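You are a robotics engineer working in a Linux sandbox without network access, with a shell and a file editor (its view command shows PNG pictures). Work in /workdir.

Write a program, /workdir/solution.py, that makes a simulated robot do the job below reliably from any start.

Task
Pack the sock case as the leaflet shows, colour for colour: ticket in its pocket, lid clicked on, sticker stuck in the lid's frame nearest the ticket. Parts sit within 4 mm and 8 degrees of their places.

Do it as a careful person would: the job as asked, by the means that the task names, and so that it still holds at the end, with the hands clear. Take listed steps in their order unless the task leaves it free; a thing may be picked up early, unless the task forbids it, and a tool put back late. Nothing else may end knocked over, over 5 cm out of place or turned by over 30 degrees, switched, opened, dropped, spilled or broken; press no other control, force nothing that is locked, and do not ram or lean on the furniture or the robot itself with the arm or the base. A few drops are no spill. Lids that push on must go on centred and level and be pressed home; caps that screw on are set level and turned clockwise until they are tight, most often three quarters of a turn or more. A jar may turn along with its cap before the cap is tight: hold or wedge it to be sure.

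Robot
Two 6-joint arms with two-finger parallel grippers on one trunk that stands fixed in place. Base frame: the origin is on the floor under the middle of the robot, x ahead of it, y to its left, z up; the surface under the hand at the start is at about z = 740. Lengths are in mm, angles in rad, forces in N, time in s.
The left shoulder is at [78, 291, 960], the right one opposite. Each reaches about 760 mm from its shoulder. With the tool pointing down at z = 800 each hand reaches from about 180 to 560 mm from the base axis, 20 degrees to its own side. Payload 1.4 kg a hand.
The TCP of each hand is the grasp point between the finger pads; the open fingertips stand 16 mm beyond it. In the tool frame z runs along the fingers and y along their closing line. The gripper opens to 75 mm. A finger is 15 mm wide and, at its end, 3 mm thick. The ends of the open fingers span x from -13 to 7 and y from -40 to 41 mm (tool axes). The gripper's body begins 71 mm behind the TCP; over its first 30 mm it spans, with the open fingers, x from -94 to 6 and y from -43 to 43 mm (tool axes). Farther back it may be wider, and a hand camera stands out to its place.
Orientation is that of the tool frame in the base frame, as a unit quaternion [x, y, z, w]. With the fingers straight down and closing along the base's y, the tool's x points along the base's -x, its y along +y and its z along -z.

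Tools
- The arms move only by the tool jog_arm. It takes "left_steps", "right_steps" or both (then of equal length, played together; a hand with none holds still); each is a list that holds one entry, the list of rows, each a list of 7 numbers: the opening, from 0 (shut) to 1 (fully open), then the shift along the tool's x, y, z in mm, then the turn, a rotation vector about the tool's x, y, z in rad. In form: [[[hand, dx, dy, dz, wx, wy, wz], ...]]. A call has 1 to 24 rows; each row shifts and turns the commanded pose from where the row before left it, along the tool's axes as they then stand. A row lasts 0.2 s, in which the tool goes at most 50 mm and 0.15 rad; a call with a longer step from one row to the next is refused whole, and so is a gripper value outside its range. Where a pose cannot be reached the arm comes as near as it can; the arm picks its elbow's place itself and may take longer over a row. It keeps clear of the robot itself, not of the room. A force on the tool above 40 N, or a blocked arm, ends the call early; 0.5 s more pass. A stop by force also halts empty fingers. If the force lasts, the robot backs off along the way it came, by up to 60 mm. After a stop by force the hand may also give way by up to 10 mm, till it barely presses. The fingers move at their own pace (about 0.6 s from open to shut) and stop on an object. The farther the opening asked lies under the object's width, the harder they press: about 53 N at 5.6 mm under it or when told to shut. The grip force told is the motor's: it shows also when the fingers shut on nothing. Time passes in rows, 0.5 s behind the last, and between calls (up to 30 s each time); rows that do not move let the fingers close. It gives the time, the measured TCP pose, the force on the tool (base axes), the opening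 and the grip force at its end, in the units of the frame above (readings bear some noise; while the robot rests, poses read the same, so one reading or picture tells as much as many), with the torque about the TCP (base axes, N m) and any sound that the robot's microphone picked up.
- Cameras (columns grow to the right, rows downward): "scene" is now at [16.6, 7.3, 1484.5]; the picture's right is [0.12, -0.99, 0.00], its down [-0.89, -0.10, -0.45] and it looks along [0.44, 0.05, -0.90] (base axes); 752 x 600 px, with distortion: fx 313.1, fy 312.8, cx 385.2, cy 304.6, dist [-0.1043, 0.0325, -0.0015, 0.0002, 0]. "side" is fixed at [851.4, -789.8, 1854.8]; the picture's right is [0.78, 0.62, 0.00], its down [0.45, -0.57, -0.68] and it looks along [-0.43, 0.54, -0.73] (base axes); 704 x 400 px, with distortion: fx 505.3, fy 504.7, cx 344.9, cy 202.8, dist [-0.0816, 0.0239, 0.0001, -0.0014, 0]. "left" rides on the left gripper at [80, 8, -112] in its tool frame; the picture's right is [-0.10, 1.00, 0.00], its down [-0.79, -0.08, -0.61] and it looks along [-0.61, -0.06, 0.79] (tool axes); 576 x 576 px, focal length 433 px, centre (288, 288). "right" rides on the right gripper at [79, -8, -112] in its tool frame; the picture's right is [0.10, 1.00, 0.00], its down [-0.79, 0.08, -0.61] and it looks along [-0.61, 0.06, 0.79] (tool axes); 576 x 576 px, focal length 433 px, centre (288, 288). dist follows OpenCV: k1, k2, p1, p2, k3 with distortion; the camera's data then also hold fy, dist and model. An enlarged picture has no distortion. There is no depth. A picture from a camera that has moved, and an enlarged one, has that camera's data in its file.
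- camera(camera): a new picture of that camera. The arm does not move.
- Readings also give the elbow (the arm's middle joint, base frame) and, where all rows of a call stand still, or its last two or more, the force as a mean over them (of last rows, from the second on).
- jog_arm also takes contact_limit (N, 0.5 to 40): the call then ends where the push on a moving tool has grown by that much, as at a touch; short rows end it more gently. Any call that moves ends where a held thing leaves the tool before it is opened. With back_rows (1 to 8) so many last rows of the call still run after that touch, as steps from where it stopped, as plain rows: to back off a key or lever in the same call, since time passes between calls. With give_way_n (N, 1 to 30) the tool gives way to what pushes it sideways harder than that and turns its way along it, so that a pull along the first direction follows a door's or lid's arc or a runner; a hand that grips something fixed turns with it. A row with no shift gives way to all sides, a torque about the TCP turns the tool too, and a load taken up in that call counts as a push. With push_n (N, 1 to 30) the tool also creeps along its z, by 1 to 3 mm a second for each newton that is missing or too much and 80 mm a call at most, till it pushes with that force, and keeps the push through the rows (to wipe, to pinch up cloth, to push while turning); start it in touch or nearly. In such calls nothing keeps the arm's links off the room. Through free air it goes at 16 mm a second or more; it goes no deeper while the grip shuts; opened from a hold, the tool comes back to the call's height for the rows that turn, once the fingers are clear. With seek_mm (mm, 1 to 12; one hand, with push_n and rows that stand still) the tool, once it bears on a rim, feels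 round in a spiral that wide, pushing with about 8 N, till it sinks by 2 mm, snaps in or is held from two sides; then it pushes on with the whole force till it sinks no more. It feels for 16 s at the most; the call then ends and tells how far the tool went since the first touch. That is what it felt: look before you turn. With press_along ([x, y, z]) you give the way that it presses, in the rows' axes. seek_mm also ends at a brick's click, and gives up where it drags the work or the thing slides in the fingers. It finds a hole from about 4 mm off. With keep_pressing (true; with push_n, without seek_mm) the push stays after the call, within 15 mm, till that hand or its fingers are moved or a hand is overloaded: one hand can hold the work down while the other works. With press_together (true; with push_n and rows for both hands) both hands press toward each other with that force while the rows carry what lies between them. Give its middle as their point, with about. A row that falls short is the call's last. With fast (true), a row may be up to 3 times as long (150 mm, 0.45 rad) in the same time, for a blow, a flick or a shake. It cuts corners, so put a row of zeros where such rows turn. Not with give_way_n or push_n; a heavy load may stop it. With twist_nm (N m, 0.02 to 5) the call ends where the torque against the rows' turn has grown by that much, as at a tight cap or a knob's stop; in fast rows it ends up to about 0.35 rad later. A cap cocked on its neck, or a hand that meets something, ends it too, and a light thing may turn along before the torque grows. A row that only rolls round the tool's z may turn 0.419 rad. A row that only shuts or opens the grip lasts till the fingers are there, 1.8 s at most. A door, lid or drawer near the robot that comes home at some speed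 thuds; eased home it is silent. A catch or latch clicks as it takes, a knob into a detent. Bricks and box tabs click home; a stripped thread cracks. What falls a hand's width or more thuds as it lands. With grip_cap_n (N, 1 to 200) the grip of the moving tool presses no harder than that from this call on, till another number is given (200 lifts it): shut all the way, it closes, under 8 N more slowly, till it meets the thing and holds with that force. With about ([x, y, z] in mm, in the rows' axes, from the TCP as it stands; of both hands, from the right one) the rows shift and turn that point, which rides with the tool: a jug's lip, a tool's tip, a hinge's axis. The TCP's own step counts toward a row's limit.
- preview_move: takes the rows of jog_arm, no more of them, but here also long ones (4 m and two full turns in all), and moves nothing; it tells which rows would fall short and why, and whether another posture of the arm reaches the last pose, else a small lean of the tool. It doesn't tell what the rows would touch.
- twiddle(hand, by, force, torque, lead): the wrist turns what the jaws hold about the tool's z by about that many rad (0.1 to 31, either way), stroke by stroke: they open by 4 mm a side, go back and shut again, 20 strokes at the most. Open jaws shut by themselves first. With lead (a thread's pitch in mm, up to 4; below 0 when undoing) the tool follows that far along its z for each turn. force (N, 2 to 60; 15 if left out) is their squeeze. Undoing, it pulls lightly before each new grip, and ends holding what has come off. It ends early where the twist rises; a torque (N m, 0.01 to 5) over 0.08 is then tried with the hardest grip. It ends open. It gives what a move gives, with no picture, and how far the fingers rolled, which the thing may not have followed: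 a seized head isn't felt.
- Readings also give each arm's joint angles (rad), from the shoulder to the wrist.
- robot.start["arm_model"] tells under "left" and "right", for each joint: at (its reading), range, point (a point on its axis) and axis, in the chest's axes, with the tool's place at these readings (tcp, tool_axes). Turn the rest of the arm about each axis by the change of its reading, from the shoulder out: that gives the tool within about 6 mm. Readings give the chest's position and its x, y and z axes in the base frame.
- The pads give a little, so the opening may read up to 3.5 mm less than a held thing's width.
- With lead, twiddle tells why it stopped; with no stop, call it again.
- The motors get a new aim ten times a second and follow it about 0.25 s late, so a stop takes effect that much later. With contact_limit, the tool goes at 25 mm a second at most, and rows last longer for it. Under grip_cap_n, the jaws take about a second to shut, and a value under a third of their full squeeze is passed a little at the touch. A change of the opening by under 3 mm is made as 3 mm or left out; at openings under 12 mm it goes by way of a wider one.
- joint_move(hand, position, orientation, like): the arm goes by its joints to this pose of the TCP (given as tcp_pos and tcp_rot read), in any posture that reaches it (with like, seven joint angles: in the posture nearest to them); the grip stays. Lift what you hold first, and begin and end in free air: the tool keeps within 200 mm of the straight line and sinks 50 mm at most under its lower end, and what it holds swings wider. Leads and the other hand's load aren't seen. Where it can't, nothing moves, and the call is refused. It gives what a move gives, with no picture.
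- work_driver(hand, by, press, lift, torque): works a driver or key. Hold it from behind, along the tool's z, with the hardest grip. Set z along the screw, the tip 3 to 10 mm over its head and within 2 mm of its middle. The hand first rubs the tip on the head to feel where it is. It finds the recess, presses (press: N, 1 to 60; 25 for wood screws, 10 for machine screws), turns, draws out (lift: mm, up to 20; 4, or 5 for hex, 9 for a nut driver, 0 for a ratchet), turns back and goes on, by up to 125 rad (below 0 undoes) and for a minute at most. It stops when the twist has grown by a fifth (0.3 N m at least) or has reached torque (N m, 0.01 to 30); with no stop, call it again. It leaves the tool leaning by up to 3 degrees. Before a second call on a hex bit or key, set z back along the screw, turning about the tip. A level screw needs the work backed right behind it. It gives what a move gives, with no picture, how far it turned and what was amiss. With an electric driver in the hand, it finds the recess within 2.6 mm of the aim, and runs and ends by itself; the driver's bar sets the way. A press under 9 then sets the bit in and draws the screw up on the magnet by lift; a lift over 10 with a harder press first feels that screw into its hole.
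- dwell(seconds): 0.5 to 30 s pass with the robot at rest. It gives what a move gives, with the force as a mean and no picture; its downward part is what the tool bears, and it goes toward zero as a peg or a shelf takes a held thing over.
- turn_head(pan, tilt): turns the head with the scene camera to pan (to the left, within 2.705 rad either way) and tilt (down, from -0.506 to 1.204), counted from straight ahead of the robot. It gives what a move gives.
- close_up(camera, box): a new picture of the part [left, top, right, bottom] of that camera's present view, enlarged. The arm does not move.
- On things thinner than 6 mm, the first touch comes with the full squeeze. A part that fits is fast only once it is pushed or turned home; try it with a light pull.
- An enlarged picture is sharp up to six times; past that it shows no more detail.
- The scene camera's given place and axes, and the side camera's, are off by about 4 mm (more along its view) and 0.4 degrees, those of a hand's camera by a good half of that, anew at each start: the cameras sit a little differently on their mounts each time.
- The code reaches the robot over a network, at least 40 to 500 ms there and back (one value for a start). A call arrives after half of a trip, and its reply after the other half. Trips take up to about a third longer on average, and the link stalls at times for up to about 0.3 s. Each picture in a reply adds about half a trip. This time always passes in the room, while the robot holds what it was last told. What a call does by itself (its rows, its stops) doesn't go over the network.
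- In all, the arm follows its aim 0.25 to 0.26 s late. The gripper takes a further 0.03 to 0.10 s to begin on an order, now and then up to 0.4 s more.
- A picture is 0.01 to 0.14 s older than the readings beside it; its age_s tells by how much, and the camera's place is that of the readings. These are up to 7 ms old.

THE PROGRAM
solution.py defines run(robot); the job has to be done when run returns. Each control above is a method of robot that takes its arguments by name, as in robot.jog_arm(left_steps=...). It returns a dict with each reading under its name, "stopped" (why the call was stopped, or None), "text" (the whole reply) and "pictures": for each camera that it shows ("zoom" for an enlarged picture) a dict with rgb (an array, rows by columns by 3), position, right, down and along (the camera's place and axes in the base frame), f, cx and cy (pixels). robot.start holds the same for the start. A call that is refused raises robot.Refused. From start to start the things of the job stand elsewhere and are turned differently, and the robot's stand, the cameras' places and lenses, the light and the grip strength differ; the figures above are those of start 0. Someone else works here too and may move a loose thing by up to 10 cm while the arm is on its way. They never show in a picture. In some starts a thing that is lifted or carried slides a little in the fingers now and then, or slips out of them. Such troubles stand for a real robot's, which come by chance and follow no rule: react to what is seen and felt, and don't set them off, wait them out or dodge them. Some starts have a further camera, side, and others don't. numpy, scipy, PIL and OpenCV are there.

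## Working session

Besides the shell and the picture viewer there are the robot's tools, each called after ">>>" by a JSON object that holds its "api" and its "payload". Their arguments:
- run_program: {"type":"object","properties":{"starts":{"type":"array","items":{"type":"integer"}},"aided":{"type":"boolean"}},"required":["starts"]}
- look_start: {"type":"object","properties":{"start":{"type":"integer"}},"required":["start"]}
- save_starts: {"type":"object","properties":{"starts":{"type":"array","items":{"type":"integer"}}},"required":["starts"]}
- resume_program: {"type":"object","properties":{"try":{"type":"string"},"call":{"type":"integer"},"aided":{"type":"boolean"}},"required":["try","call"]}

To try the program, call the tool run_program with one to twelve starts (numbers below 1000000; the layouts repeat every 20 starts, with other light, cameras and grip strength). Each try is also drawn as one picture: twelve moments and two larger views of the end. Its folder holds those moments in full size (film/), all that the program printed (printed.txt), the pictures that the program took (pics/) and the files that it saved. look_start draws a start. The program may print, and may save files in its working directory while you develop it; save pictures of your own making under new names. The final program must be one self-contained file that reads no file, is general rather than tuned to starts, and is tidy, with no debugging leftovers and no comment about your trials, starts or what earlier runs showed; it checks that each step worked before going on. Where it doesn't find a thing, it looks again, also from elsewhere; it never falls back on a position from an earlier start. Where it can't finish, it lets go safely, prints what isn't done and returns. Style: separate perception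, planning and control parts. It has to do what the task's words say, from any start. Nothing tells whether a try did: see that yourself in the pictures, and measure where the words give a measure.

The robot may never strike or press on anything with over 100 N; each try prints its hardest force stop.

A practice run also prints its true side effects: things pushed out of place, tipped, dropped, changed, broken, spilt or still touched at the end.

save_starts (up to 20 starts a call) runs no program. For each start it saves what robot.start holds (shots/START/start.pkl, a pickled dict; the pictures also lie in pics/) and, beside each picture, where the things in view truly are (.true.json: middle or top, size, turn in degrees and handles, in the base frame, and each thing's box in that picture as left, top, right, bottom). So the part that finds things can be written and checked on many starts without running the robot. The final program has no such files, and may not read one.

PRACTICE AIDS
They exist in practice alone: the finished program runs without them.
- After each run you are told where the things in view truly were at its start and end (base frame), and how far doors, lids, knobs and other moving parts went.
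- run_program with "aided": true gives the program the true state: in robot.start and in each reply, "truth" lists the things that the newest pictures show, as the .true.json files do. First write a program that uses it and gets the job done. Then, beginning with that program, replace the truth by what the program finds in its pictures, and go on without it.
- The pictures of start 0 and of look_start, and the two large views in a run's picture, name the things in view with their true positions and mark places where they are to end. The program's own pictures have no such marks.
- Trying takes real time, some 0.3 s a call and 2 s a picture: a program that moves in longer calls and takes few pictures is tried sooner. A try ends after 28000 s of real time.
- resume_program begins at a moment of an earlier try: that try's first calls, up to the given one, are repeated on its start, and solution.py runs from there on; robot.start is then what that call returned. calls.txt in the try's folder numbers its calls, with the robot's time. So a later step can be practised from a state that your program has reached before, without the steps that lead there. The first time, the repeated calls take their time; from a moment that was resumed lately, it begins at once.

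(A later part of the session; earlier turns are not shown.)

```bash
cd /workdir; cat src/h_control.py src/g_planning.py
```

```text
# =============================================================================================
# Control
# =============================================================================================


class Trouble(Exception):
    """A step didn't go as it should."""


def reading(reply, side):
    return pose(Rotation.from_quat(reply[side + "_tcp_rot"]).as_matrix(), reply[side + "_tcp_pos"])


class Trail:
    """How far each joint stays behind its command: a bias that goes with posture, and friction."""

    FRICTION = np.array([5.5, 22.0, 14.0, 13.0, 12.0, 12.0]) * 1e-3

    def __init__(self):
        self.x = np.c_[np.zeros(6), self.FRICTION]
        self.cov = np.tile(np.diag([0.008, 0.002]) ** 2, (6, 1, 1))

    def expected(self, way):
        return self.x[:, 0] + way * self.x[:, 1]

    def learn(self, way, trail, sliding, travelled):
        """One step of a Kalman filter, for the joints that were sliding their way."""
        self.cov[:, 0, 0] += 0.002 ** 2 + 0.012 ** 2 * travelled
        H = np.c_[np.ones(6), way]
        PH = np.einsum("nij,nj->ni", self.cov, H)
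        gain = PH * (sliding / ((H * PH).sum(1) + 0.002 ** 2))[:, None]
        self.x += gain * (trail - self.expected(way))[:, None]
        self.cov -= gain[:, :, None] * PH[:, None]
        self.x = np.clip(self.x, [-0.045, 0.003], np.c_[np.full(6, 0.045), 1.6 * self.FRICTION])


class Arm:
    """One arm, moved in true poses; its joints' friction and play are met by commanding past each aim.

    motors holds the joints' readings, q the angles of the links, which lag them by the play.
    """

    STIFFNESS = np.array([55.0, 55.0, 55.0, 11.0, 11.0, 10.0]) * 1e3
    PLAY = np.array([2.9, 1.3, 0.5, 0.8, 2.7, 1.0]) * 1e-3
    FULL_GAP = 75.0

    def __init__(self, robot, side):
        self.robot, self.side = robot, side
        self.kinematics = Kinematics(robot.start["arm_model"][side])
        self.calibration = Calibration(self.kinematics)
        self.command = reading(robot.start, side)
        self.given_mount = inverse(self.command) @ View(robot.start["pictures"][side]).T
        self.mount = self.given_mount
        self.opening = 1.0
        self.trail, self.failures, self.clicks = Trail(), [], 0
        self.way, self.q = np.zeros(6), self.kinematics.solve(self.command)
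        self.note(robot.start)

    def turn_to(self, T):
        self.motors = self.kinematics.solve(T)
        self.q = np.clip(self.q, self.motors - self.PLAY, self.motors + self.PLAY)

    def note(self, reply):
        self.turn_to(reading(reply, self.side))
        self.elbow = reply[self.side + "_joint angles"][3]
        self.gap = reply[self.side + "_finger_gap"]
        self.force = np.array(reply[self.side + "_ft_force"])
        self.text = reply.get("text", "")
        sounds = self.text.partition("heard:")[2].split("\n")[0]
        self.clicks += "snap" in sounds or "click" in sounds
        self.time = reply["time_s"]  #D
        Arm.truth = reply.get("truth")  #D

    def holds(self):
        return self.opening == 0

    @property
    def pose(self):
        return self.calibration.hand(self.q)

    def room(self, poses):
        return self.kinematics.room(self.kinematics.solve(poses) - self.calibration.offsets)

    def look(self, box=None):
        """A picture from the hand's camera, posed where that truly is, the gripper masked."""
        if box is None:
            view = View(self.robot.camera(camera=self.side)["pictures"][self.side])
            self.turn_to(view.reported @ inverse(self.given_mount))
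        else:
            view = View(self.robot.close_up(camera=self.side, box=box)["pictures"]["zoom"])
        view.T = (self.pose @ self.mount @ inverse(self.given_mount)
                  @ inverse(self.kinematics.forward(self.motors)) @ view.reported)
        cover_gripper(view, self.pose, self.gap)
        return view

    def doubt(self, point):
        """Square root of the covariance of the error with which a thing at this point is seen."""
        return 1.3 * carry(point - self.pose[:3, 3]) @ self.calibration.doubt(self.q)

    def jog(self, rows, **options):
        reply = self.robot.jog_arm(**{self.side + "_steps": [rows]}, **options)
        self.note(reply)
        for line in self.text.split("\n"):  #D
            if not line.startswith(("left_", "right_", "left joints", "right joints", "time_s", "chest", "head", "stops so far")): print("   !", line[:300])  #D
        return reply

    def send(self, aims, gap=None, **options):
        """Commands these joint angles in turn, as rows; the fingers go evenly to the gap."""
        limits, rows = self.kinematics.limits, []
        first, last = self.opening, self.opening if gap is None else gap / self.FULL_GAP
        for k, q in enumerate(aims):
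            self.opening = first + (last - first) * min((k + 1) / max(len(aims) - 2, 1), 1)
            aim = self.kinematics.forward(np.clip(q, limits[:, 0] + 0.02, limits[:, 1] - 0.02))
            twist = difference(self.command, aim)
            count = int(max(np.linalg.norm(twist[:3]) / 48, np.linalg.norm(twist[3:]) / 0.145)) + 1
            for _ in range(count):
                axes = self.command[:3, :3].T / count
                rows.append([self.opening, *(axes @ twist[:3]).tolist(), *(axes @ twist[3:]).tolist()])
                self.command = displaced(self.command, twist / count)
        for first in range(0, len(rows), 24):
            stopped = self.jog(rows[first:first + 24], **options)["stopped"]
            if stopped:
                self.rest()
                raise Trouble(f"the {self.side} arm was stopped: {stopped}")
            if "out of reach" in self.text:
                self.fall_short(aims[-1], first + 24 < len(rows))

    def fall_short(self, aim, midway):
        """The robot has kept the hand from its command; a few millimetres don't matter."""
        self.command = self.kinematics.forward(self.motors + self.trail.expected(self.way))
        if midway or np.linalg.norm((self.kinematics.forward(aim) - self.command)[:3, 3]) > 9:
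            self.failures.append(self.calibration.hand(aim))
            raise Trouble(f"the {self.side} arm can't reach there")

    def press(self, limit, point=(0, 0, 0)):
        """Presses straight down, harder and harder, till something clicks or the force is reached."""
        start, clicks = self.motors, self.clicks
        slack = start + self.trail.expected(0)
        bend = -self.kinematics.jacobian(start, point)[2] / self.STIFFNESS
        for force in np.arange(6.0, 2 * limit, 3.0):
            self.send([slack + bend * (force - 1.5), slack + bend * force])
            print("   press", force, self.force, xyt(inverse(self.calibration.hand(start)) @ self.pose))  #D
            if self.clicks > clicks or np.linalg.norm(self.force) > limit:
                break
        self.way = np.zeros(6)
        self.send([slack + bend * force * share for share in (0.7, 0.4, 0.2, 0, 0)])

    def drag(self, T, within=2.5, most=55.0):
        """Slides a light load, commanding as far past the pose as the hand stays behind it."""
        self.move(T, step=5, free=False)
        for _ in range(5):
            behind = difference(self.pose, T) * (1, 1, 0, 0, 0, 1)
            print("   drag", np.round(behind * (1, 1, 1, 57, 57, 57), 1), self.force)  #D
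            most -= np.linalg.norm(behind[:2])
            if most < 0 or np.linalg.norm(behind * (1, 1, 0, 0, 0, 80)) < within:
                break
            command = self.kinematics.solve(self.command)
            step = self.calibration.joints(displaced(self.pose, behind)) - self.q
            self.send([command + step * share for share in (0.2, 0.4, 0.6, 0.8, 0.8, 0.8, 0.8)])

    def relax(self):
        """Stays where it is and stops pressing on what it touches."""
        self.way = np.zeros(6)
        self.send([self.motors + self.trail.expected(0)] * 2)

    def restate(self, q):
        """In free air, commands these joint angles outright, whatever the command had come to."""
        self.command = self.kinematics.forward(q)
        self.note(self.robot.joint_move(
            hand=self.side, position=self.command[:3, 3].tolist(), like=self.kinematics.readings(q),
            orientation=Rotation.from_matrix(self.command[:3, :3]).as_quat().tolist()))

    def inward(self, T):
        way = (self.kinematics.base - T[:3, 3]) * (1, 1, 0)
        return way / np.linalg.norm(way)

    def come_free(self):
        """Takes the hand a little up and toward the middle of its reach."""
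        T = self.kinematics.forward(self.motors)
        self.rest()
        way = self.inward(T) * np.sign(np.pi / 2 - self.motors[2])
        self.restate(self.kinematics.solve(pose(p=25 * way + 20 * Z) @ T))

    def rest(self):
        """Takes the pose that the arm has come to as its command."""
        self.command, self.way = self.kinematics.forward(self.motors), np.zeros(6)

    def follow(self, path, free=True, **options):
        """Follows joint angles; in free air it learns how far the joints trail their commands."""
        if min(self.kinematics.room(np.array(path))) < min(0.0, self.kinematics.room(self.q)) - 0.06:
            self.failures.append(self.calibration.hand(path[-1]))
            raise Trouble(f"the {self.side} arm can't reach there")
        last, run, aims = self.q.copy(), np.zeros(6), []
        for q in path:
            step = np.where(np.abs(q - last) > 0.0015, q - last, 0)
            run = np.where(step * self.way < 0, 0, run) + np.abs(step)
            self.way = np.where(step != 0, np.sign(step), self.way)
            last += step
            aims.append(q + self.way * self.PLAY + self.trail.expected(self.way))
        travelled = np.abs(path[-1] - self.q).max()
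        self.send(aims + aims[-1:] * 3, **options)
        self.q = np.where(run > 0.015, self.motors - self.way * self.PLAY, self.q)
        if free:
            trail = self.kinematics.solve(self.command) - self.motors
            if np.abs(trail).max() > 0.09 or self.elbow < self.kinematics.BEND:
                print("   ASTRAY", np.round(trail * 1e3), xyt(self.command), self.text.replace("\n", " | "))  #D
                self.failures.append(self.calibration.hand(path[-1]))
                self.come_free()
                raise Trouble(f"the {self.side} arm didn't get where it was sent")
            self.trail.learn(self.way, trail, run > 0.015, travelled)

    def line(self, start, end, step):
        twist = difference(start, end)
        count = int(max(np.linalg.norm(twist[:3]) / step, np.linalg.norm(twist[3:]) * 250 / step)) + 1
        return [self.calibration.joints(displaced(start, twist * (k + 1) / count)) for k in range(count)]

    def move(self, *poses, step=20.0, **options):
        """Moves the hand in straight lines through these poses."""
        path = []
        for start, end in zip((self.pose,) + poses, poses):
            path += path[-1:] + self.line(start, end, step)
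        self.follow(path, **options)

    def travel(self, T, height):
        """Takes the hand up to a height, round to over the pose and down to it."""
        (over_start, start), (over_end, end) = (self.aloft(P, max(height, P[2, 3])) for P in (self.pose, T))
        qa, qb = self.calibration.joints(start), self.calibration.joints(end)
        count = int(max(np.linalg.norm(difference(start, end)[:3]) / 30, np.abs(qb - qa).max() / 0.11)) + 1
        path = self.line(self.pose, over_start, 20.0) + self.line(over_start, start, 15.0)
        for share in np.r_[1:count, count - np.array([0.55, 0.3, 0.17, 0.08, 0])] / count:
            q = qa + (qb - qa) * share
            P = self.calibration.hand(q)
            floor = start[2, 3] + (end[2, 3] - start[2, 3]) * share
            path.append(q if P[2, 3] >= floor else self.calibration.joints(self.highest(P, floor)))
        self.follow(path + self.line(end, over_end, 12.0) + self.line(over_end, T, 20.0))

    def carry(self, T, height):
        """Like travel, but in straight lines, so that what the hand holds stays level."""
        (over_start, start), (over_end, end) = (self.aloft(P, max(height, P[2, 3])) for P in (self.pose, T))
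        self.move(over_start, start, end, over_end, T, step=14)

    def aloft(self, T, height):
        """The way from T to a height: straight up, and on toward the shoulder where the reach ends."""
        over = self.highest(T, height)
        poses = np.array([pose(p=self.inward(T) * nearer + Z * (height - T[2, 3])) @ T
                          for nearer in range(0, 121, 8)])
        fits = np.flatnonzero(self.room(poses) > 0.06)
        return over, poses[fits[0]] if len(fits) else over

    def highest(self, T, height):
        """The pose straight over T that comes nearest to the height."""
        poses = np.array([raised(T, up) for up in np.linspace(0, height - T[2, 3], 20)])
        fits = self.room(poses) > min(0.06, self.room(T) - 0.001)
        return poses[np.flatnonzero(np.cumprod(fits))[-1]]

    def settle(self, T, within, point=(0, 0, 0), axes=np.eye(4), tries=10):
        """Creeps to a pose till a point of the hand is within (mm, degrees; along axes) of its aim."""
        weight = np.kron(np.eye(2), axes[:3, :3].T) / (np.array(within) * np.repeat((1, DEG), 3))[:, None]
        at = pose(p=point)
        trace = []  #D
        for attempt in range(tries + 1):
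            error = weight @ difference(self.pose @ at, T @ at)
            trace.append((np.round(error * within, 1), np.round(1e3 * (self.kinematics.solve(self.command) - self.motors)), self.force))  #D
            if np.abs(error).max() < 1 or attempt == tries:
                if attempt >= 6: [print("        ", *t) for t in trace]  #D
                print("     settle", attempt, np.round(error * within, 1))  #D
                return np.abs(error).max() < 1
            J = weight @ self.kinematics.jacobian(self.q, point)
            active = np.ones(6, bool)
            for _ in range(2):
                A = J * active
                step = np.linalg.solve(A.T @ A + np.eye(6) / 0.012 ** 2, A.T @ error)
                active &= (step * self.way > 0) | (np.abs(step) > 0.0012)
            self.way = np.where(active, np.sign(step), self.way)
            before = self.motors
            step = active * (self.q + 0.85 * step + self.way * self.PLAY - before)
            resting = np.clip(self.kinematics.solve(self.command) - before,
                              self.trail.expected(-0.8), self.trail.expected(0.8))
            aim = before + step + np.where(active, self.trail.expected(self.way), resting)
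            self.send([aim] * 3)
            stuck = self.way * (self.motors - before) < 0.3 * np.abs(step) - 0.0005
            self.trail.learn(self.way, aim - self.motors + 0.002 * stuck * self.way, active, 0)

    def grip(self, gap, force=200.0):
        self.opening = min(gap / self.FULL_GAP, 1.0)
        self.jog([[self.opening, 0, 0, 0, 0, 0, 0]] * 3, grip_cap_n=force)


class SceneCamera:
    """Close-ups from the head's camera, posed where that truly is."""

    def __init__(self, robot):
        self.robot = robot
        self.whole = View(robot.start["pictures"]["scene"])
        self.correction = np.eye(4)

    def look(self, T, half, height=60.0):
        """A close-up of the box that stands on the pose."""
        corners = apply(inverse(self.correction) @ T,
                        lattice((-half[0], 0, half[0]), (-half[1], 0, half[1]), (0, height)))
        uv = np.clip(self.whole.project(corners), 0, self.whole.size)
        box = np.r_[uv.min(0), uv.max(0)].tolist()
        view = View(self.robot.close_up(camera="scene", box=box)["pictures"]["zoom"])
        view.T = self.correction @ view.reported
        return view


# =============================================================================================
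# Planning
# =============================================================================================


def lattice(xs, ys, zs):
    return np.array(list(itertools.product(xs, ys, zs)), float)


GRIPPER_BODY = np.vstack([
    lattice((-94, -69, -44, -19, 6), (-43, -21, 0, 21, 43), (-71, -101)),
    lattice((-76, -44, -12), (-32, 0, 32), (-130, -165, -200)),
    lattice((30, 60), (-25, 0, 25), (-112,)),
    [(x, y, z) for x, z in ((97, -99), (111, -117), (77, -143)) for y in (-30, 0, 30)]])
FINGERTIP = np.array([-1.5, 0.0, 13.0])
CARD_GAP, RIM_GAP, HANDLE_GAP, STICKER_GAP, ROLL_GAPS = 16.0, 20.0, 34.0, 50.0, (68.0, 58.0)
DIVIDER_WIDTHS, PAPER_WIDTHS, HANDLE_WIDTHS, ROLL_WIDTHS = (0.45, 4), (-1, 4), (9, 20), (34, 53)
ROLL_GRIP, LID_LIFTS = 12.0, (40, 45)


def finger_points(gap):
    upper = np.array([(7.3, 26, -52), (8, 36, -70), (-30, 18, -70), (-50, 0, -45)]) + Y * gap / 2
    return np.vstack([finger_corners(gap, 1), finger_corners(gap, -1), upper, upper * [1, -1, 1]])


class Obstacle:
    """A box on a pose, which a radius widens and rounds in plan; fingers may enter a hollow one."""

    def __init__(self, T, half, height, radius=0.0, hollow=False):
        self.T, self.half, self.height = T, np.array(half, float), height
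        self.radius, self.hollow = radius, hollow

    def distance(self, points):
        local = apply(inverse(self.T), points)
        dx, dy = np.abs(local[..., 0]) - self.half[0], np.abs(local[..., 1]) - self.half[1]
        plan = (np.hypot(np.maximum(dx, 0), np.maximum(dy, 0)) + np.minimum(np.maximum(dx, dy), 0)
                - self.radius)
        up = np.abs(local[..., 2] - self.height / 2) - self.height / 2
        return np.hypot(np.maximum(plan, 0), np.maximum(up, 0)) + np.minimum(np.maximum(plan, up), 0)


ROBOT_BODY = [Obstacle(shift(0, 0, 600), (164, 400), 262), Obstacle(shift(0, 0, 850), (60, 50), 700)] + [
    Obstacle(shift(60, y, 850), (0, 0), 160, 64) for y in (-300, 300)]
MAT_TOP = Obstacle(shift(0, 0, 0), (2000, 2000), MAT)


def clearance(poses, points, obstacles, enough=25.0):
    """For each hand pose, the least distance of these tool points from the obstacles."""
    least = np.full(len(poses), enough)
    placed = points @ np.swapaxes(poses[:, :3, :3], 1, 2) + poses[:, None, :3, 3]
    middle, size = placed.mean(1), np.linalg.norm(points - points.mean(0), axis=1).max()
    for obstacle in obstacles:
        near = obstacle.distance(middle) < size + enough
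        least[near] = np.minimum(least[near], obstacle.distance(placed[near]).min(1, initial=enough))
    return least


def merit(arm, poses, gap, obstacles, lifts=(0,)):
    """How well an arm takes each hand pose and those straight over it: 1 is easy, 0 is just so."""
    lifted = np.array([raised(poses, lift) for lift in lifts])
    flat, fingers = lifted.reshape(-1, 4, 4), finger_points(gap)
    merits = arm.room(flat) / 0.25 - 1
    near = np.flatnonzero(merits > -1.4)
    q = arm.calibration.joints(flat[near])
    merits[near] = np.min([
        (arm.kinematics.room(q) - 0.04) / 0.25, (arm.kinematics.spare_reach(q) - 1) / 24,
        (clearance(arm.kinematics.forward(q), np.vstack([GRIPPER_BODY, fingers]), ROBOT_BODY) - 1) / 12,
        (clearance(flat[near], GRIPPER_BODY, obstacles + [MAT_TOP]) - 3) / 15,
        clearance(flat[near], fingers, [o for o in obstacles if not o.hollow]) / 9], 0)
    for failed in arm.failures:
        alike = (flat[:, :3, :3] * failed[:3, :3]).sum((1, 2)) > 1 + 2 * np.cos(20 * DEG)
        merits = np.minimum(merits, 1) - 0.6 * (alike & (np.linalg.norm((flat - failed)[:, :2, 3], axis=1) < 30))
    return np.minimum(merits, 1).reshape(lifted.shape[:-2]).min(0)


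def raised(T, height):
    return shift(z=height) @ T


class Move:
    """A way to take a thing from one place to another: the hand's poses at both ends."""

    def __init__(self, score, merit, arm, pick, place):
        self.score, self.merit, self.arm, self.pick, self.place = score, merit, arm, pick, place


def plan_move(arms, picks, places, costs, gaps, lifts, obstacles):
    """The best move, where picks[g] and places[g] hold the hand's possible poses with grasp g."""
    moves, start = [], picks[0][0][:3, 3]
    for rank, arm in enumerate(sorted(arms, key=lambda arm: np.linalg.norm(arm.kinematics.base - start))):
        ends = []
        for poses, gap, lift in zip((picks, places), gaps, lifts):
            merits = merit(arm, np.asarray(poses), gap, obstacles, (0, lift))
            twist = np.abs(arm.kinematics.solve(np.asarray(poses))[..., 4:]).sum(-1)
            scores = np.where(merits > 0, merits - 0.12 * twist, merits - 9)
            ends.append((scores.max(1), scores.argmax(1), merits))
        (first, i, pick_merits), (second, j, place_merits) = ends
        scores = np.minimum(first, second) + 0.2 * (first + second) - costs - 0.7 * rank
        g = int(scores.argmax())
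        moves.append(Move(scores[g], min(pick_merits[g, i[g]], place_merits[g, j[g]]), arm,
                          picks[g][i[g]], places[g][j[g]]))
    return max(moves, key=lambda move: move.score)


def plan_view(arm, target, yaw, distance, obstacles, lowest=880.0):
    """A hand pose, near the given yaw and distance, whose camera looks at the target."""
    sight = np.array([-0.5, 0.0, 0.866])
    poses, costs = [], []
    for swing, pitch, farther in itertools.product((0, -15, 15, -30, 30, -50, 50), range(-20, 41, 5),
                                                   (0, -30, 40, 80, 130)):
        T = tool(yaw + swing * DEG, pitch * DEG)
        T[:3, 3] = target - T[:3, :3] @ (sight * (distance + farther) + arm.mount[:3, 3])
        poses.append(T)
        costs.append(abs(swing) / 60 + abs(pitch - 10) / 100 + abs(farther) / 200)
    poses = np.array(poses)
    merits = merit(arm, poses, arm.gap, obstacles)
    scores = np.where((merits > 0) & (poses[:, 2, 3] >= lowest), merits - costs, -np.inf)
    return poses[scores.argmax()] if np.isfinite(scores.max()) else None


def top_grasp(top, yaw, pitch, depth):
    """The hand over a point of a thing's top, its fingers' lowest corner that far under it."""
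    T = tool(yaw, pitch) @ pose(p=-FINGERTIP)
    return pose(p=top - Z * (depth + apply(T, finger_corners(0, 1)[1:4])[:, 2].min())) @ T


def plan_ridge(arms, holds, depth, source, targets, gap, lifts, obstacles):
    """A move of a thing held across a ridge along its y; holds are (point of the top, end, cost).

    The hand's camera looks along the ridge toward that end.
    """
    picks, places, costs = [], [], []
    for (top, end, cost), pitch in itertools.product(holds, range(-25, 51, 5)):
        grasp = top_grasp(np.array(top, float), -end * np.pi / 2, pitch * DEG, depth)
        picks.append([source @ grasp])
        places.append([target @ grasp for target in targets])
        costs.append(cost + abs(pitch - 8) / 100)
    return plan_move(arms, picks, places, np.array(costs), (gap, gap), lifts, obstacles)


def either_way(T):
    return [T, T @ turn(Z * np.pi)]


def plan_card(arms, card, source, targets, obstacles):
    """A card is held near the end that the camera looks at."""
    holds = [((0, end * (card.length / 2 - inset), card.height), end, abs(inset - card.insets[0]) / 100)
             for end in (1, -1) for inset in card.insets]
    return plan_ridge(arms, holds, card.depth, source, targets, CARD_GAP, (50, 60), obstacles)


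def plan_lid(arms, source, targets, lifts, obstacles):
    holds = [((0, along, LID_TOP + HANDLE_HEIGHT), end, abs(along) / 60)
             for end in (1, -1) for along in (0, -15, 15)]
    return plan_ridge(arms, holds, 15, source, targets, HANDLE_GAP, lifts, obstacles)


def plan_case_slide(arms, case, goal, obstacles):
    """The case is slid by the rim of a side wall."""
    quarter = turn(Z * np.pi / 2)
    holds = [((side * (CASE_INNER[1] + CASE_OUTER[1]) / 2, along, CASE_RIM), end, abs(along) / 100)
             for side in (1, -1) for end in (1, -1) for along in (0, 30, 55)]
    return plan_ridge(arms, holds, 8, case @ quarter, [goal @ quarter], RIM_GAP, (30, 30), obstacles)


def plan_rack_slide(arms, rack, card, goal, obstacles):
    """The rack is slid by the middle of a divider that stands in it."""
    holds = [((0, 0, card.height), end, 0) for end in (1, -1)]
    return plan_ridge(arms, holds, 22, rack @ card.in_rack, [goal @ card.in_rack], CARD_GAP, (40, 40), obstacles)


def plan_room(arms, case, lid, rack, block, obstacles):
    """Short slides, as (thing, goal), that bring the case's far side and the ticket within reach."""
    goals = []
    if plan_lid(arms, lid, either_way(case @ shift(z=LID_SEAT)), LID_LIFTS, obstacles).merit < 0.3:
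        free = POCKET_FRONT - apply(inverse(case), block[:3, 3])[0] - BLOCK_HALF[0]
        nearer = np.clip(free - 10, 0, 28)
        goals.append(("case", case @ level(-nearer, -np.sqrt(38 ** 2 - nearer ** 2), 0, -7 * DEG)))
    elif plan_card(arms, TICKET, rack @ TICKET.in_rack, [case @ POCKET], obstacles).merit < 0.3:
        farther = np.clip(211 - (rack @ TICKET.in_rack)[0, 3], 10, 35)
        free = apply(inverse(rack), lid[:3, 3])[0] - LID_HALF[0] - RACK_HALF[0]
        if free < farther + 6:
            goals.append(("lid", shift(farther + 9 - free) @ lid))
        goals.append(("rack", shift(farther) @ rack))
    return goals


def scooping(sticker, tilt, y, z, gap):
    """The hand, tilted from level, with its lower fingertip at y and z of the sticker's frame."""
    sideways = pose(np.array([-X, -Z, -Y]).T)
    return sticker @ shift(0, y, z) @ turn(X * tilt) @ sideways @ shift(0, -gap / 2, -16)


def plan_press(arms, first, last, obstacles):
    """The shut fingertips go to two points and those between them, turned alike."""
    ways = list(itertools.product(range(0, 360, 15), range(0, 46, 5)))
    picks, places = ([[top_grasp(point, yaw * DEG, pitch * DEG, 0)] for yaw, pitch in ways]
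                     for point in (first, last))
    return plan_move(arms, picks, places, np.array(ways)[:, 1] / 100, (0, 0), (40, 40), obstacles)


def plan_roll(arms, source, targets, obstacles):
    """A standing roll is held round its top, at one pitch from start to end."""
    pitches = np.arange(-30, 56, 5)
    grasps = np.array([[top_grasp(Z * ROLL_HALF, yaw * DEG, pitch * DEG, 20) for yaw in range(0, 360, 15)]
                       for pitch in pitches])
    places = np.concatenate([pose(p=target) @ grasps for target in targets], 1)
    return plan_move(arms, pose(p=source) @ grasps, places, np.abs(pitches - 5) / 100,
                     ROLL_GAPS, (60, 75), obstacles)


def roll_obstacle(T, hollow=False):
    if T[2, 2] ** 2 > 0.8:
        return Obstacle(pose(p=T[:3, 3] - Z * ROLL_HALF), (0, 0), 2 * ROLL_HALF, ROLL_RADIUS, hollow)
    lying = level(*(T[:3, 3] - Z * ROLL_RADIUS), np.arctan2(T[1, 2], T[0, 2]))
    return Obstacle(lying, (ROLL_HALF, ROLL_RADIUS), 2 * ROLL_RADIUS, 0, hollow)
```

```bash
cd /workdir; cat src/j_bench.py src/k_job.py src/o_run.py
```

```text
# =============================================================================================
# The job
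# =============================================================================================

TRAVEL_HEIGHT = 900.0


def dump(name, view, *pairs):  #D
    im = view.rgb.copy()  #D
    for shape, T in pairs:  #D
        P, uv, n = project_edges(view, shape.seen_from(view, T), T); ok = view.shows(uv)  #D
        off = edge_offsets(view.feature(shape.feature), uv, n, 3, shape.contrast)  #D
        for u, o, s in zip(uv, off, ok):  #D
            if np.abs(u).max() < 3000: cv2.circle(im, (int((u[0]-.5)*16), int((u[1]-.5)*16)), 12, (0,0,255) if not s else (0,255,0) if abs(o) < 1 else (255,0,0), -1, cv2.LINE_AA, 4)  #D
    dump.n = getattr(dump, "n", 0) + 1  #D
    cv2.imwrite("d%03d_%s.png" % (dump.n, name), im[..., ::-1])  #D
    import pickle; maps, view._maps = view._maps, {}  #D
    pickle.dump((view.__dict__, [T for _, T in pairs]), open("d%03d_%s.pkl" % (dump.n, name), "wb")); view._maps = maps  #D
def xyt(T): return np.round(np.r_[T[:3, 3], rotvec(T[:3, :3]) / DEG], 1)  #D
def tr(label, load, case):  #D
    things = Arm.truth["things"] if isinstance(Arm.truth, dict) else Arm.truth  #D
    mine = inverse(case @ load.place) @ load.pose; R = load.place[:3, :3]; out = ""  #D
    if things:  #D
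        divs = [t for t in things if "divider" in t["name"] and t["centre"][1] > case[1, 3] - 100]  #D
        if len(divs) == 5: tr.case = np.r_[np.mean([t["centre"][:2] for t in divs], 0), MAT]  #D
        t = min(things, key=lambda t: np.linalg.norm(np.array(t["centre"]) - load.pose[:3, 3]))  #D
        if hasattr(tr, "case"): out = (np.array(t["centre"]) - tr.case - load.place[:3, 3] - R @ mine[:3, 3], t["tilt"])  #D
    print("   TR", label, np.round(R @ mine[:3, 3], 1), np.round(R @ rotvec(mine[:3, :3]) / DEG, 1), "truth-belief", out)  #D
def tc(label, T, arm=None, case=None):  #D
    if arm is not None and Arm.truth is not None: arm.robot.camera(camera="scene") if 0 else arm.jog([[arm.opening, 0, 0, 0, 0, 0, 0]])  #D
    things = Arm.truth["things"] if isinstance(Arm.truth, dict) else Arm.truth  #D
    things = [t for t in things or [] if "roll" not in t["name"]]  #D
    if not things: return  #D
    c = apply(T, (0, 0, 21)); t = min(things, key=lambda t: np.linalg.norm(np.array(t["centre"]) - c))  #D
    if "ticket" in t["name"]: c = apply(T, (0, 0, 33))  #D
    print("   TC", label, "belief", np.round(c, 1), "truth-belief", np.round(np.array(t["centre"]) - c, 1), "tilt", round(np.arccos(min(T[2, 2], 1)) / DEG, 1), t.get("tilt"), "yaw", round(heading(T) / DEG, 1), t.get("turn", t.get("yaw")), "" if case is None else xyt(case))  #D
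np.set_printoptions(suppress=True, precision=2, linewidth=170)  #D


class Bench:
    """The robot, what it knows of the things before it, and the looks that keep that true."""

    def __init__(self, robot):
        self.robot = robot
        self.left, self.right = self.arms = [Arm(robot, side) for side in ("left", "right")]
        self.scene = SceneCamera(robot)
        self.case = self.leaflet = self.rack = self.lid = self.block = self.white = self.shown = None
        self.racked = LONG_DIVIDERS + SHORT_DIVIDERS
        self.loose, self.packed = [], []
        self.ticket_in = False
        self.strictness = 1.0

    def park(self, arm):
        side = np.sign(arm.kinematics.base[1])
        place = shift(270, side * 490, 980) @ tool(side * 45 * DEG)
        if np.abs(difference(arm.pose, place)[:3]).max() > 40:
            arm.travel(place, TRAVEL_HEIGHT + 40 * arm.holds())
            arm.restate(arm.kinematics.solve(arm.command))

    def stand_back(self):
        for arm in self.arms:
            try:
                self.park(arm)
            except Trouble:
                arm.come_free()
                self.park(arm)

    def open_hands(self):
        for arm in self.arms:
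            if arm.holds():
                arm.grip(arm.FULL_GAP)

    def obstacles(self, handled=None):
        """What the hands keep clear of; the fingers may go to the handled roll."""
        things = [Obstacle(self.case, CASE_FLANGE, CASE_RIM, hollow=True),
                  Obstacle(self.leaflet, (100, 280), 350)]
        things += [roll_obstacle(self.case @ cell) for cell in self.packed]
        things += [roll_obstacle(roll.T, roll is handled) for roll in self.loose]
        if self.rack is not None:
            things.append(Obstacle(self.rack, (RACK_HALF[0], 114), 46, hollow=True))
        if self.lid is not None:
            things += [Obstacle(self.lid, LID_HALF, LID_TOP, hollow=True),
                       Obstacle(self.lid, HANDLE_HALF, LID_TOP + HANDLE_HEIGHT, hollow=True)]
        if self.block is not None:
            things.append(Obstacle(self.block @ shift(-4, 14), (34, 59), BLOCK_TOP, hollow=True))
        if self.ticket_in:
            things.append(Obstacle(self.case @ POCKET, (1, TICKET.length / 2), TICKET.height))
        return things

    def hand_views(self, target, distance=330.0):
        """Pictures of a place from each hand that is free and can look there."""
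        for arm in self.arms:
            toward = np.arctan2(*(target - arm.kinematics.base)[1::-1])
            T = plan_view(arm, target, toward, distance, [] if self.case is None else self.obstacles())
            if T is not None and not arm.holds():
                arm.travel(T, TRAVEL_HEIGHT)
                view = arm.look()
                self.park(arm)
                yield view

    def find(self, what, shape, last, region, half, shares, mark=None, doubt=spread(4, 4, yaw=3)):
        """Finds a thing where it was last seen, else by its mark round the region, also by hand.

        shares are the parts of its edges that make a find sure, and that are enough at a pinch.
        """
        def inspect(view, T):
            fit = locate(view, shape, T, doubt, draws=2500, keep=6)
            print("  find", what, xyt(fit.T), round(fit.share, 2))  #D
            dump(what, view, (shape, fit.T))  #D
            return fit, view

        def finds():
            if last is not None:
                yield inspect(self.scene.look(last, np.add(half, 25)), last)
            wide, root = self.scene.look(region, np.add(half, (200, 260))), spread(75, 90, yaw=11)
            for view in itertools.chain([wide], self.hand_views(region[:3, 3])):
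                for x in search(view, mark or shape, region, root, draws=40000, first=9, keep=3):
                    T = displaced(region, root @ x)
                    yield inspect(self.scene.look(T, np.add(half, 25)), T)
                    if view is not wide:
                        yield inspect(view, T)
                if best[0].share >= shares[1]:
                    return

        best, region = None, region if last is None else last
        for find in finds():
            if best is None or find[0].share > best[0].share:
                best = find
            if best[0].share >= shares[0]:
                break
        if best[0].share < shares[1]:
            raise Trouble(f"the {what} isn't found")
        self.shown = best[1]
        return best[0].T

    def find_case(self):
        """Finds the case; the first time, it also tells the scene camera's error."""
        first = self.case is None
        doubt = spread(4, 4, 6, 0.5, 0.5, 3) if first else spread(4, 4, yaw=3)
        seen = self.find("case", CASE, self.case, level(480, 0, MAT), (112, 125), (0.72, 0.45), doubt=doubt)
        if first:
            seen, self.scene.correction = corrected_eye(self.shown, seen)
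            self.shown.T = self.scene.correction @ self.shown.T
            self.leaflet = seen @ shift(130, -200, TABLE - MAT) @ turn(Y * 25 * DEG) @ shift(100)
            self.white = case_white(self.shown, seen)
        self.case = seen

    def find_rack(self):
        self.rack = self.find("rack", rack_shape(self.racked), self.rack, self.case @ shift(-150, -280),
                              (80, 115), (0.66, 0.4), doubt=spread(14, 6, yaw=3))

    def find_lid(self):
        self.lid = self.find("lid", LID, self.lid, self.case @ shift(0, -280), LID_HALF, (0.85, 0.6), HANDLE)

    def find_block(self):
        self.block = self.find("sticker's block", BLOCK, self.block, self.case @ shift(-150), (45, 75),
                               (0.68, 0.35))

    def find_rolls(self, view=None):
        """Finds the rolls that stand outside the case."""
        if view is None:
            self.loose = []
            view = self.scene.look(self.case @ shift(-50, 230), (280, 330))
        tops = level(*self.case[:2, 3], MAT + ROLL_HALF + GROOVE_TOP) @ shift(-50, 200)
        for strength, top in find_spirals(view, tops, (330, 420), least=0.36):
            known = [roll.T for roll in self.loose] + [self.case @ cell for cell in self.packed]
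            if all(np.linalg.norm((T - top)[:2, 3]) > 30 for T in known):
                self.loose.append(Roll(roll_colour(view, top, self.white), top @ shift(z=-GROOVE_TOP)))
        print("  rolls", [(r.colour, *np.round(r.T[:2, 3]).astype(int).tolist()) for r in self.loose])  #D

    def sight(self, arm, view, shape, T, root, what, least, **options):
        """Finds a thing in a hand's picture, near where it is expected; root is that pose's doubt."""
        fit = locate(view, shape, T, combined(arm.doubt(T[:3, 3]), root), **options)
        print("   sight", what, round(fit.share, 2), fit.count, xyt(inverse(T) @ fit.T))  #D
        dump(what, view, (shape, fit.T))  #D
        if fit.share < least * self.strictness:
            raise Trouble(f"the {arm.side} hand's camera doesn't show the {what} where it should be")
        return fit

    def sight_case(self, arm, view, covered=(), least=0.6, doubt=1.0):
        """The case's pose as a hand's camera shows it, but for the bodies that cover it."""
        for points in list(covered) + [roll_outline(self.case @ cell) for cell in self.packed] + [
                roll_outline(roll.T) for roll in self.loose]:
            view.cover(points)
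        root = doubt * spread(1, 1, yaw=0.5)
        return self.sight(arm, view, CASE, self.case, root, "case", least, draws=2500).T

    def sight_rack(self, arm, view):
        """The rack's pose as a hand's camera shows it; its long edges would hide a shift along them."""
        shape = rack_shape(self.racked)
        fit = self.sight(arm, view, shape, self.rack, spread(2, 2, yaw=1), "rack", 0.35)
        other = locate(view, shape, fit.T, spread(1, 40, 1, yaw=2, axes=fit.T))
        if other.score > fit.score + 20 and np.linalg.norm((other.T - fit.T)[:3, 3]) > 10:
            raise Trouble("the rack has been moved")
        return fit.T

    def sight_lid(self, arm, least=0.55):
        return self.sight(arm, arm.look(), LID, self.lid, spread(2, 2, 1, yaw=0.5), "lid", least).T

    def calibrate(self, arm):
        """Learns the arm's errors from views of the case, and its camera's from its fingers."""
        centre = apply(self.case, (0, 0, 30))
        toward = np.arctan2(*(centre - arm.kinematics.base)[1::-1])
        square = heading(self.case)
        across = square - np.sign(arm.kinematics.base[1]) * np.pi / 2
        sights = []
        for yaw, distance in ((toward, 330), (square, 280), (across, 300), (toward, 240)):
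            T = plan_view(arm, centre, yaw, distance, self.obstacles())
            if T is None:
                continue
            arm.travel(T, TRAVEL_HEIGHT)
            view = arm.look()
            fit = locate(view, CASE, self.case, arm.doubt(self.case[:3, 3]),
                         draws=4000 if sights else 20000, first=14 if sights else 25, keep=6)
            print("  cal", xyt(T)[:3], round(fit.share, 2), fit.count, np.round(difference(self.case, fit.T) * [1, 1, 1, 57, 57, 57], 1))  #D
            dump("cal", view, (CASE, fit.T))  #D
            if fit.share < 0.5:
                continue
            eye = self.case @ inverse(fit.T) @ view.T
            B = carry(arm.pose[:3, 3] - fit.T[:3, 3])
            sights.append((arm.q, eye, 4 * B @ fit.cov @ B.T, view))
            arm.calibration.learn(arm.q, eye @ inverse(arm.mount), sights[-1][2])
        if len(sights) < 2:
            raise Trouble(f"the {arm.side} hand's camera doesn't show the case")
        for *_, view in sights:
            view.T, view.mask = arm.given_mount, np.zeros_like(view.mask)
        fingers = refine([sight[3] for sight in sights], finger_shape(arm.gap), np.eye(4),
                         spread(3, 3, 3), reaches=(16, 12, 8, 5, 3, 2, 2))
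        print("  fingers", xyt(fingers.T)[:3], round(fingers.share, 2))  #D
        arm.mount = inverse(fingers.T) @ arm.given_mount
        arm.calibration = Calibration(arm.kinematics)
        for q, eye, cov, _ in sights:
            arm.calibration.learn(q, eye @ inverse(arm.mount), cov)
        print("  offsets", arm.calibration.offsets / DEG)  #D




class Load:
    """A thing in a hand: its pose there, its place in the case's frame, and where it was taken."""

    def __init__(self, arm, held, place, widths):
        self.arm, self.held, self.place, self.thinnest = arm, held, place, widths[0]
        self.as_taken, self.source = held, arm.pose
        self.unseen = 0

    @property
    def pose(self):
        return self.arm.pose @ self.held

    def kept(self):
        """Paper is too thin to be felt; it counts as lost when it has twice not been seen."""
        return self.arm.holds() and self.arm.gap >= self.thinnest and (self.thinnest > 0 or self.unseen < 2)

    def hand(self, T):
        """The hand's pose that brings the thing to T."""
        return T @ inverse(self.held)

    def check(self, view, shape, what, slip, least=0.5):
        """Measures anew where the thing lies in the hand; slip is its doubt in the hand's axes."""
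        if not self.kept():
            raise Trouble(f"the {what} has slipped out of the {self.arm.side} hand")
        hand = self.arm.pose
        T = hand @ self.as_taken
        root = carry(T[:3, 3] - hand[:3, 3]) @ spread(*slip, axes=hand)
        fit, slid = (locate(view, shape, T, scale * root, draws=2500, first=10) for scale in (1, 3))
        print("   held", round(fit.share, 2), round(fit.score), xyt(inverse(T) @ fit.T), "|", round(slid.share, 2), round(slid.score), xyt(inverse(T) @ slid.T))  #D
        if slid.score > fit.score + 7:
            fit = slid
        dump("held", view, (shape, fit.T))  #D
        if fit.share < least:
            self.unseen += 1
            raise Trouble(f"the {what} isn't seen in the {self.arm.side} hand")
        self.held = inverse(hand) @ fit.T

    def put_back(self):
        self.arm.travel(raised(self.source, 45), TRAVEL_HEIGHT + 30)
        self.arm.move(raised(self.source, 2), step=5, free=False)
        self.arm.grip(self.arm.gap + 14)
        self.arm.move(raised(self.source, 45), step=10, free=False)


def feasible(move, what):
    print("  plan", what, move.arm.side, round(move.merit, 2), "pitch", round(np.arccos(-move.pick[2, 2]) / DEG))  #D
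    if move.merit <= -0.1:
        raise Trouble(f"no hand can move the {what}")
    return move


def close_on(arm, T, axes, widths, what, force=200.0, within=(0.8, 2, 1.5, 1.5, 0.7, 0.6)):
    """Lowers the open hand to a grasp and shuts it; returns where it stood just before."""
    opened = arm.opening * arm.FULL_GAP
    arm.move(raised(T, 22), step=10)
    arm.settle(raised(T, 22), 2 * np.array(within), axes=axes, tries=4)
    arm.move(T, step=8)
    if (arm.pose - T)[2, 3] < 7:
        arm.settle(T, within, axes=axes, tries=7)
    if np.linalg.norm(difference(arm.pose, T)[:3]) > 5:
        arm.failures.append(T)
        raise Trouble(f"the fingers don't get round the {what}")
    before = arm.pose
    arm.grip(0, force)
    print("   gap", arm.gap, xyt(inverse(T) @ arm.pose))  #D
    if not widths[0] < arm.gap < widths[1]:
        arm.grip(opened)
        raise Trouble(f"the fingers missed the {what}")
    return before


def pinched(hand, T, grasp):
    """The pose in the hand of a thing at T, which the shutting fingers centre and square up."""
    off = difference(grasp, inverse(T) @ hand)
    return inverse(displaced(grasp, off * (0, 1, 1, 1, 0, 0)))


class Preparation:
    """Finds the things, learns the arms' errors, and slides within reach what lies beyond it."""

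    name = "the things found and within reach"

    def __init__(self, bench):
        self.bench, self.calibrated = bench, []
        self.goals = None

    def take(self):
        bench = self.bench
        bench.find_case()
        bench.find_rack()
        bench.find_lid()
        bench.find_block()
        bench.find_rolls()
        for arm in bench.arms:
            if arm not in self.calibrated:
                bench.calibrate(arm)
                self.calibrated.append(arm)
                bench.park(arm)
        if self.goals is None:
            self.goals = plan_room(bench.arms, bench.case, bench.lid, bench.rack, bench.block,
                                   bench.obstacles())
        while self.goals:
            what, goal = self.goals[0]
            {"case": self.slide_case, "lid": self.slide_lid, "rack": self.slide_rack}[what](goal)
            self.goals.pop(0)

    def slide(self, move, sight, T, gap, widths, what):
        """Slides a thing at T over the mat."""
        arm = feasible(move, what).arm
        arm.grip(gap)
        arm.travel(raised(move.pick, 45), TRAVEL_HEIGHT)
        seen = sight(arm) @ inverse(T)
        close_on(arm, seen @ move.pick, np.eye(4), widths, what, within=(1.5, 1.5, 1.5, 2, 2, 2))
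        try:
            arm.drag(seen @ move.place)
            print("   slid", xyt(inverse(seen @ move.place) @ arm.pose))  #D
            arm.relax()
        finally:
            arm.grip(gap)
        arm.move(raised(arm.pose, 30), step=10, free=False)
        self.bench.park(arm)

    def slide_case(self, goal):
        bench = self.bench
        self.slide(plan_case_slide(bench.arms, bench.case, goal, bench.obstacles()),
                   lambda arm: bench.sight_case(arm, arm.look()), bench.case, RIM_GAP, (0.5, 6), "case")
        bench.case = goal
        bench.find_case()

    def slide_lid(self, goal):
        bench = self.bench
        self.slide(plan_lid(bench.arms, bench.lid, [goal], (40, 40), bench.obstacles()),
                   bench.sight_lid, bench.lid, HANDLE_GAP, HANDLE_WIDTHS, "lid")
        bench.lid = goal
        bench.find_lid()

    def slide_rack(self, goal):
        bench = self.bench
        self.slide(plan_rack_slide(bench.arms, bench.rack, bench.racked[1], goal, bench.obstacles()),
                   lambda arm: bench.sight_rack(arm, arm.look()), bench.rack, CARD_GAP, DIVIDER_WIDTHS, "rack")
        bench.rack = goal
        bench.find_rack()

    def done(self):
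        return self.goals == []


def leaflet_steps(bench):
    """The steps in the leaflet's order; its rows of rolls run from the back, each from the left."""
    rows = (("teal", "white", "white", "teal"), ("red", "yellow", "red", "yellow"),
            ("black", "black", "blue", "blue"))
    steps = [Preparation(bench)]
    steps += [DividerStep(bench, card, level(x, 0, CASE_FLOOR), 38)
              for card, x in zip(LONG_DIVIDERS, (29, -29))]
    steps += [DividerStep(bench, card, level(0, y, CASE_FLOOR, np.pi / 2), 27)
              for card, y in zip(SHORT_DIVIDERS, (58, 0, -58))]
    rolls = [RollStep(bench, colour, shift(x, y, CASE_FLOOR + ROLL_HALF))
             for x, row in zip((58, 0, -58), rows) for y, colour in zip((87, 29, -29, -87), row)]
    return steps + rolls + [Recheck(bench, rolls), TicketStep(bench), LidStep(bench), StickerStep(bench)]


def perform(bench, step, attempts=8):
    """Takes, puts and looks till the step is seen to be done; after trouble it looks afresh."""
    load, troubles = None, 0
    for _ in range(attempts):
        bench.strictness = 1.0 if troubles < 2 else 0.65
        try:
            bench.stand_back()
            if load is not None and load.kept():
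                bench.find_case()
            else:
                bench.open_hands()
                load = step.take()
            if load is not None:
                step.put(load)
            bench.stand_back()
            if step.done():
                return True
        except (Trouble, bench.robot.Refused) as trouble:
            print(f"Working on {step.name}: {trouble}")
            troubles += 1
    try:
        if load is not None and load.kept():
            load.put_back()
        bench.stand_back()
    except (Trouble, bench.robot.Refused) as trouble:
        print(f"Clearing the hands: {trouble}")
    return False


def run(robot):
    bench = Bench(robot)
    steps = leaflet_steps(bench)
    import pickle; pickle.dump(robot.start, open("start.pkl", "wb"))  #D
    for index, step in enumerate(steps):
        if ONLY and index not in ONLY: continue  #D
        print("==", index, step.name, max(a.time for a in bench.arms))  #D
        keep(bench, steps, index)  #D
        if not perform(bench, step):
            print("Not done:", "; ".join(step.name for step in steps[index:]))
            if index > 5: continue  #D
            return


ONLY = None  #D
def keep(bench, steps, index):  #D
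    import pickle  #D
    skip = ("robot", "kinematics", "calibration", "trail")  #D
    arms = [({k: v for k, v in a.__dict__.items() if k not in skip}, {k: v for k, v in a.calibration.__dict__.items() if k not in skip}, a.trail.__dict__) for a in bench.arms]  #D
    state = {k: v for k, v in bench.__dict__.items() if k not in ("robot", "left", "right", "arms", "scene", "racked", "loose", "shown")}  #D
    state["rolls"] = [(s.released and (s.released[0].arm.side, s.released[0].held, s.released[0].place, s.released[1]), getattr(s, "seen", None), s.tolerance) for s in steps[6:18]]  #D
    pickle.dump((arms, state, bench.scene.correction, [c.slot for c in bench.racked], max(a.time for a in bench.arms)), open("state%02d.pkl" % index, "wb"))  #D
```

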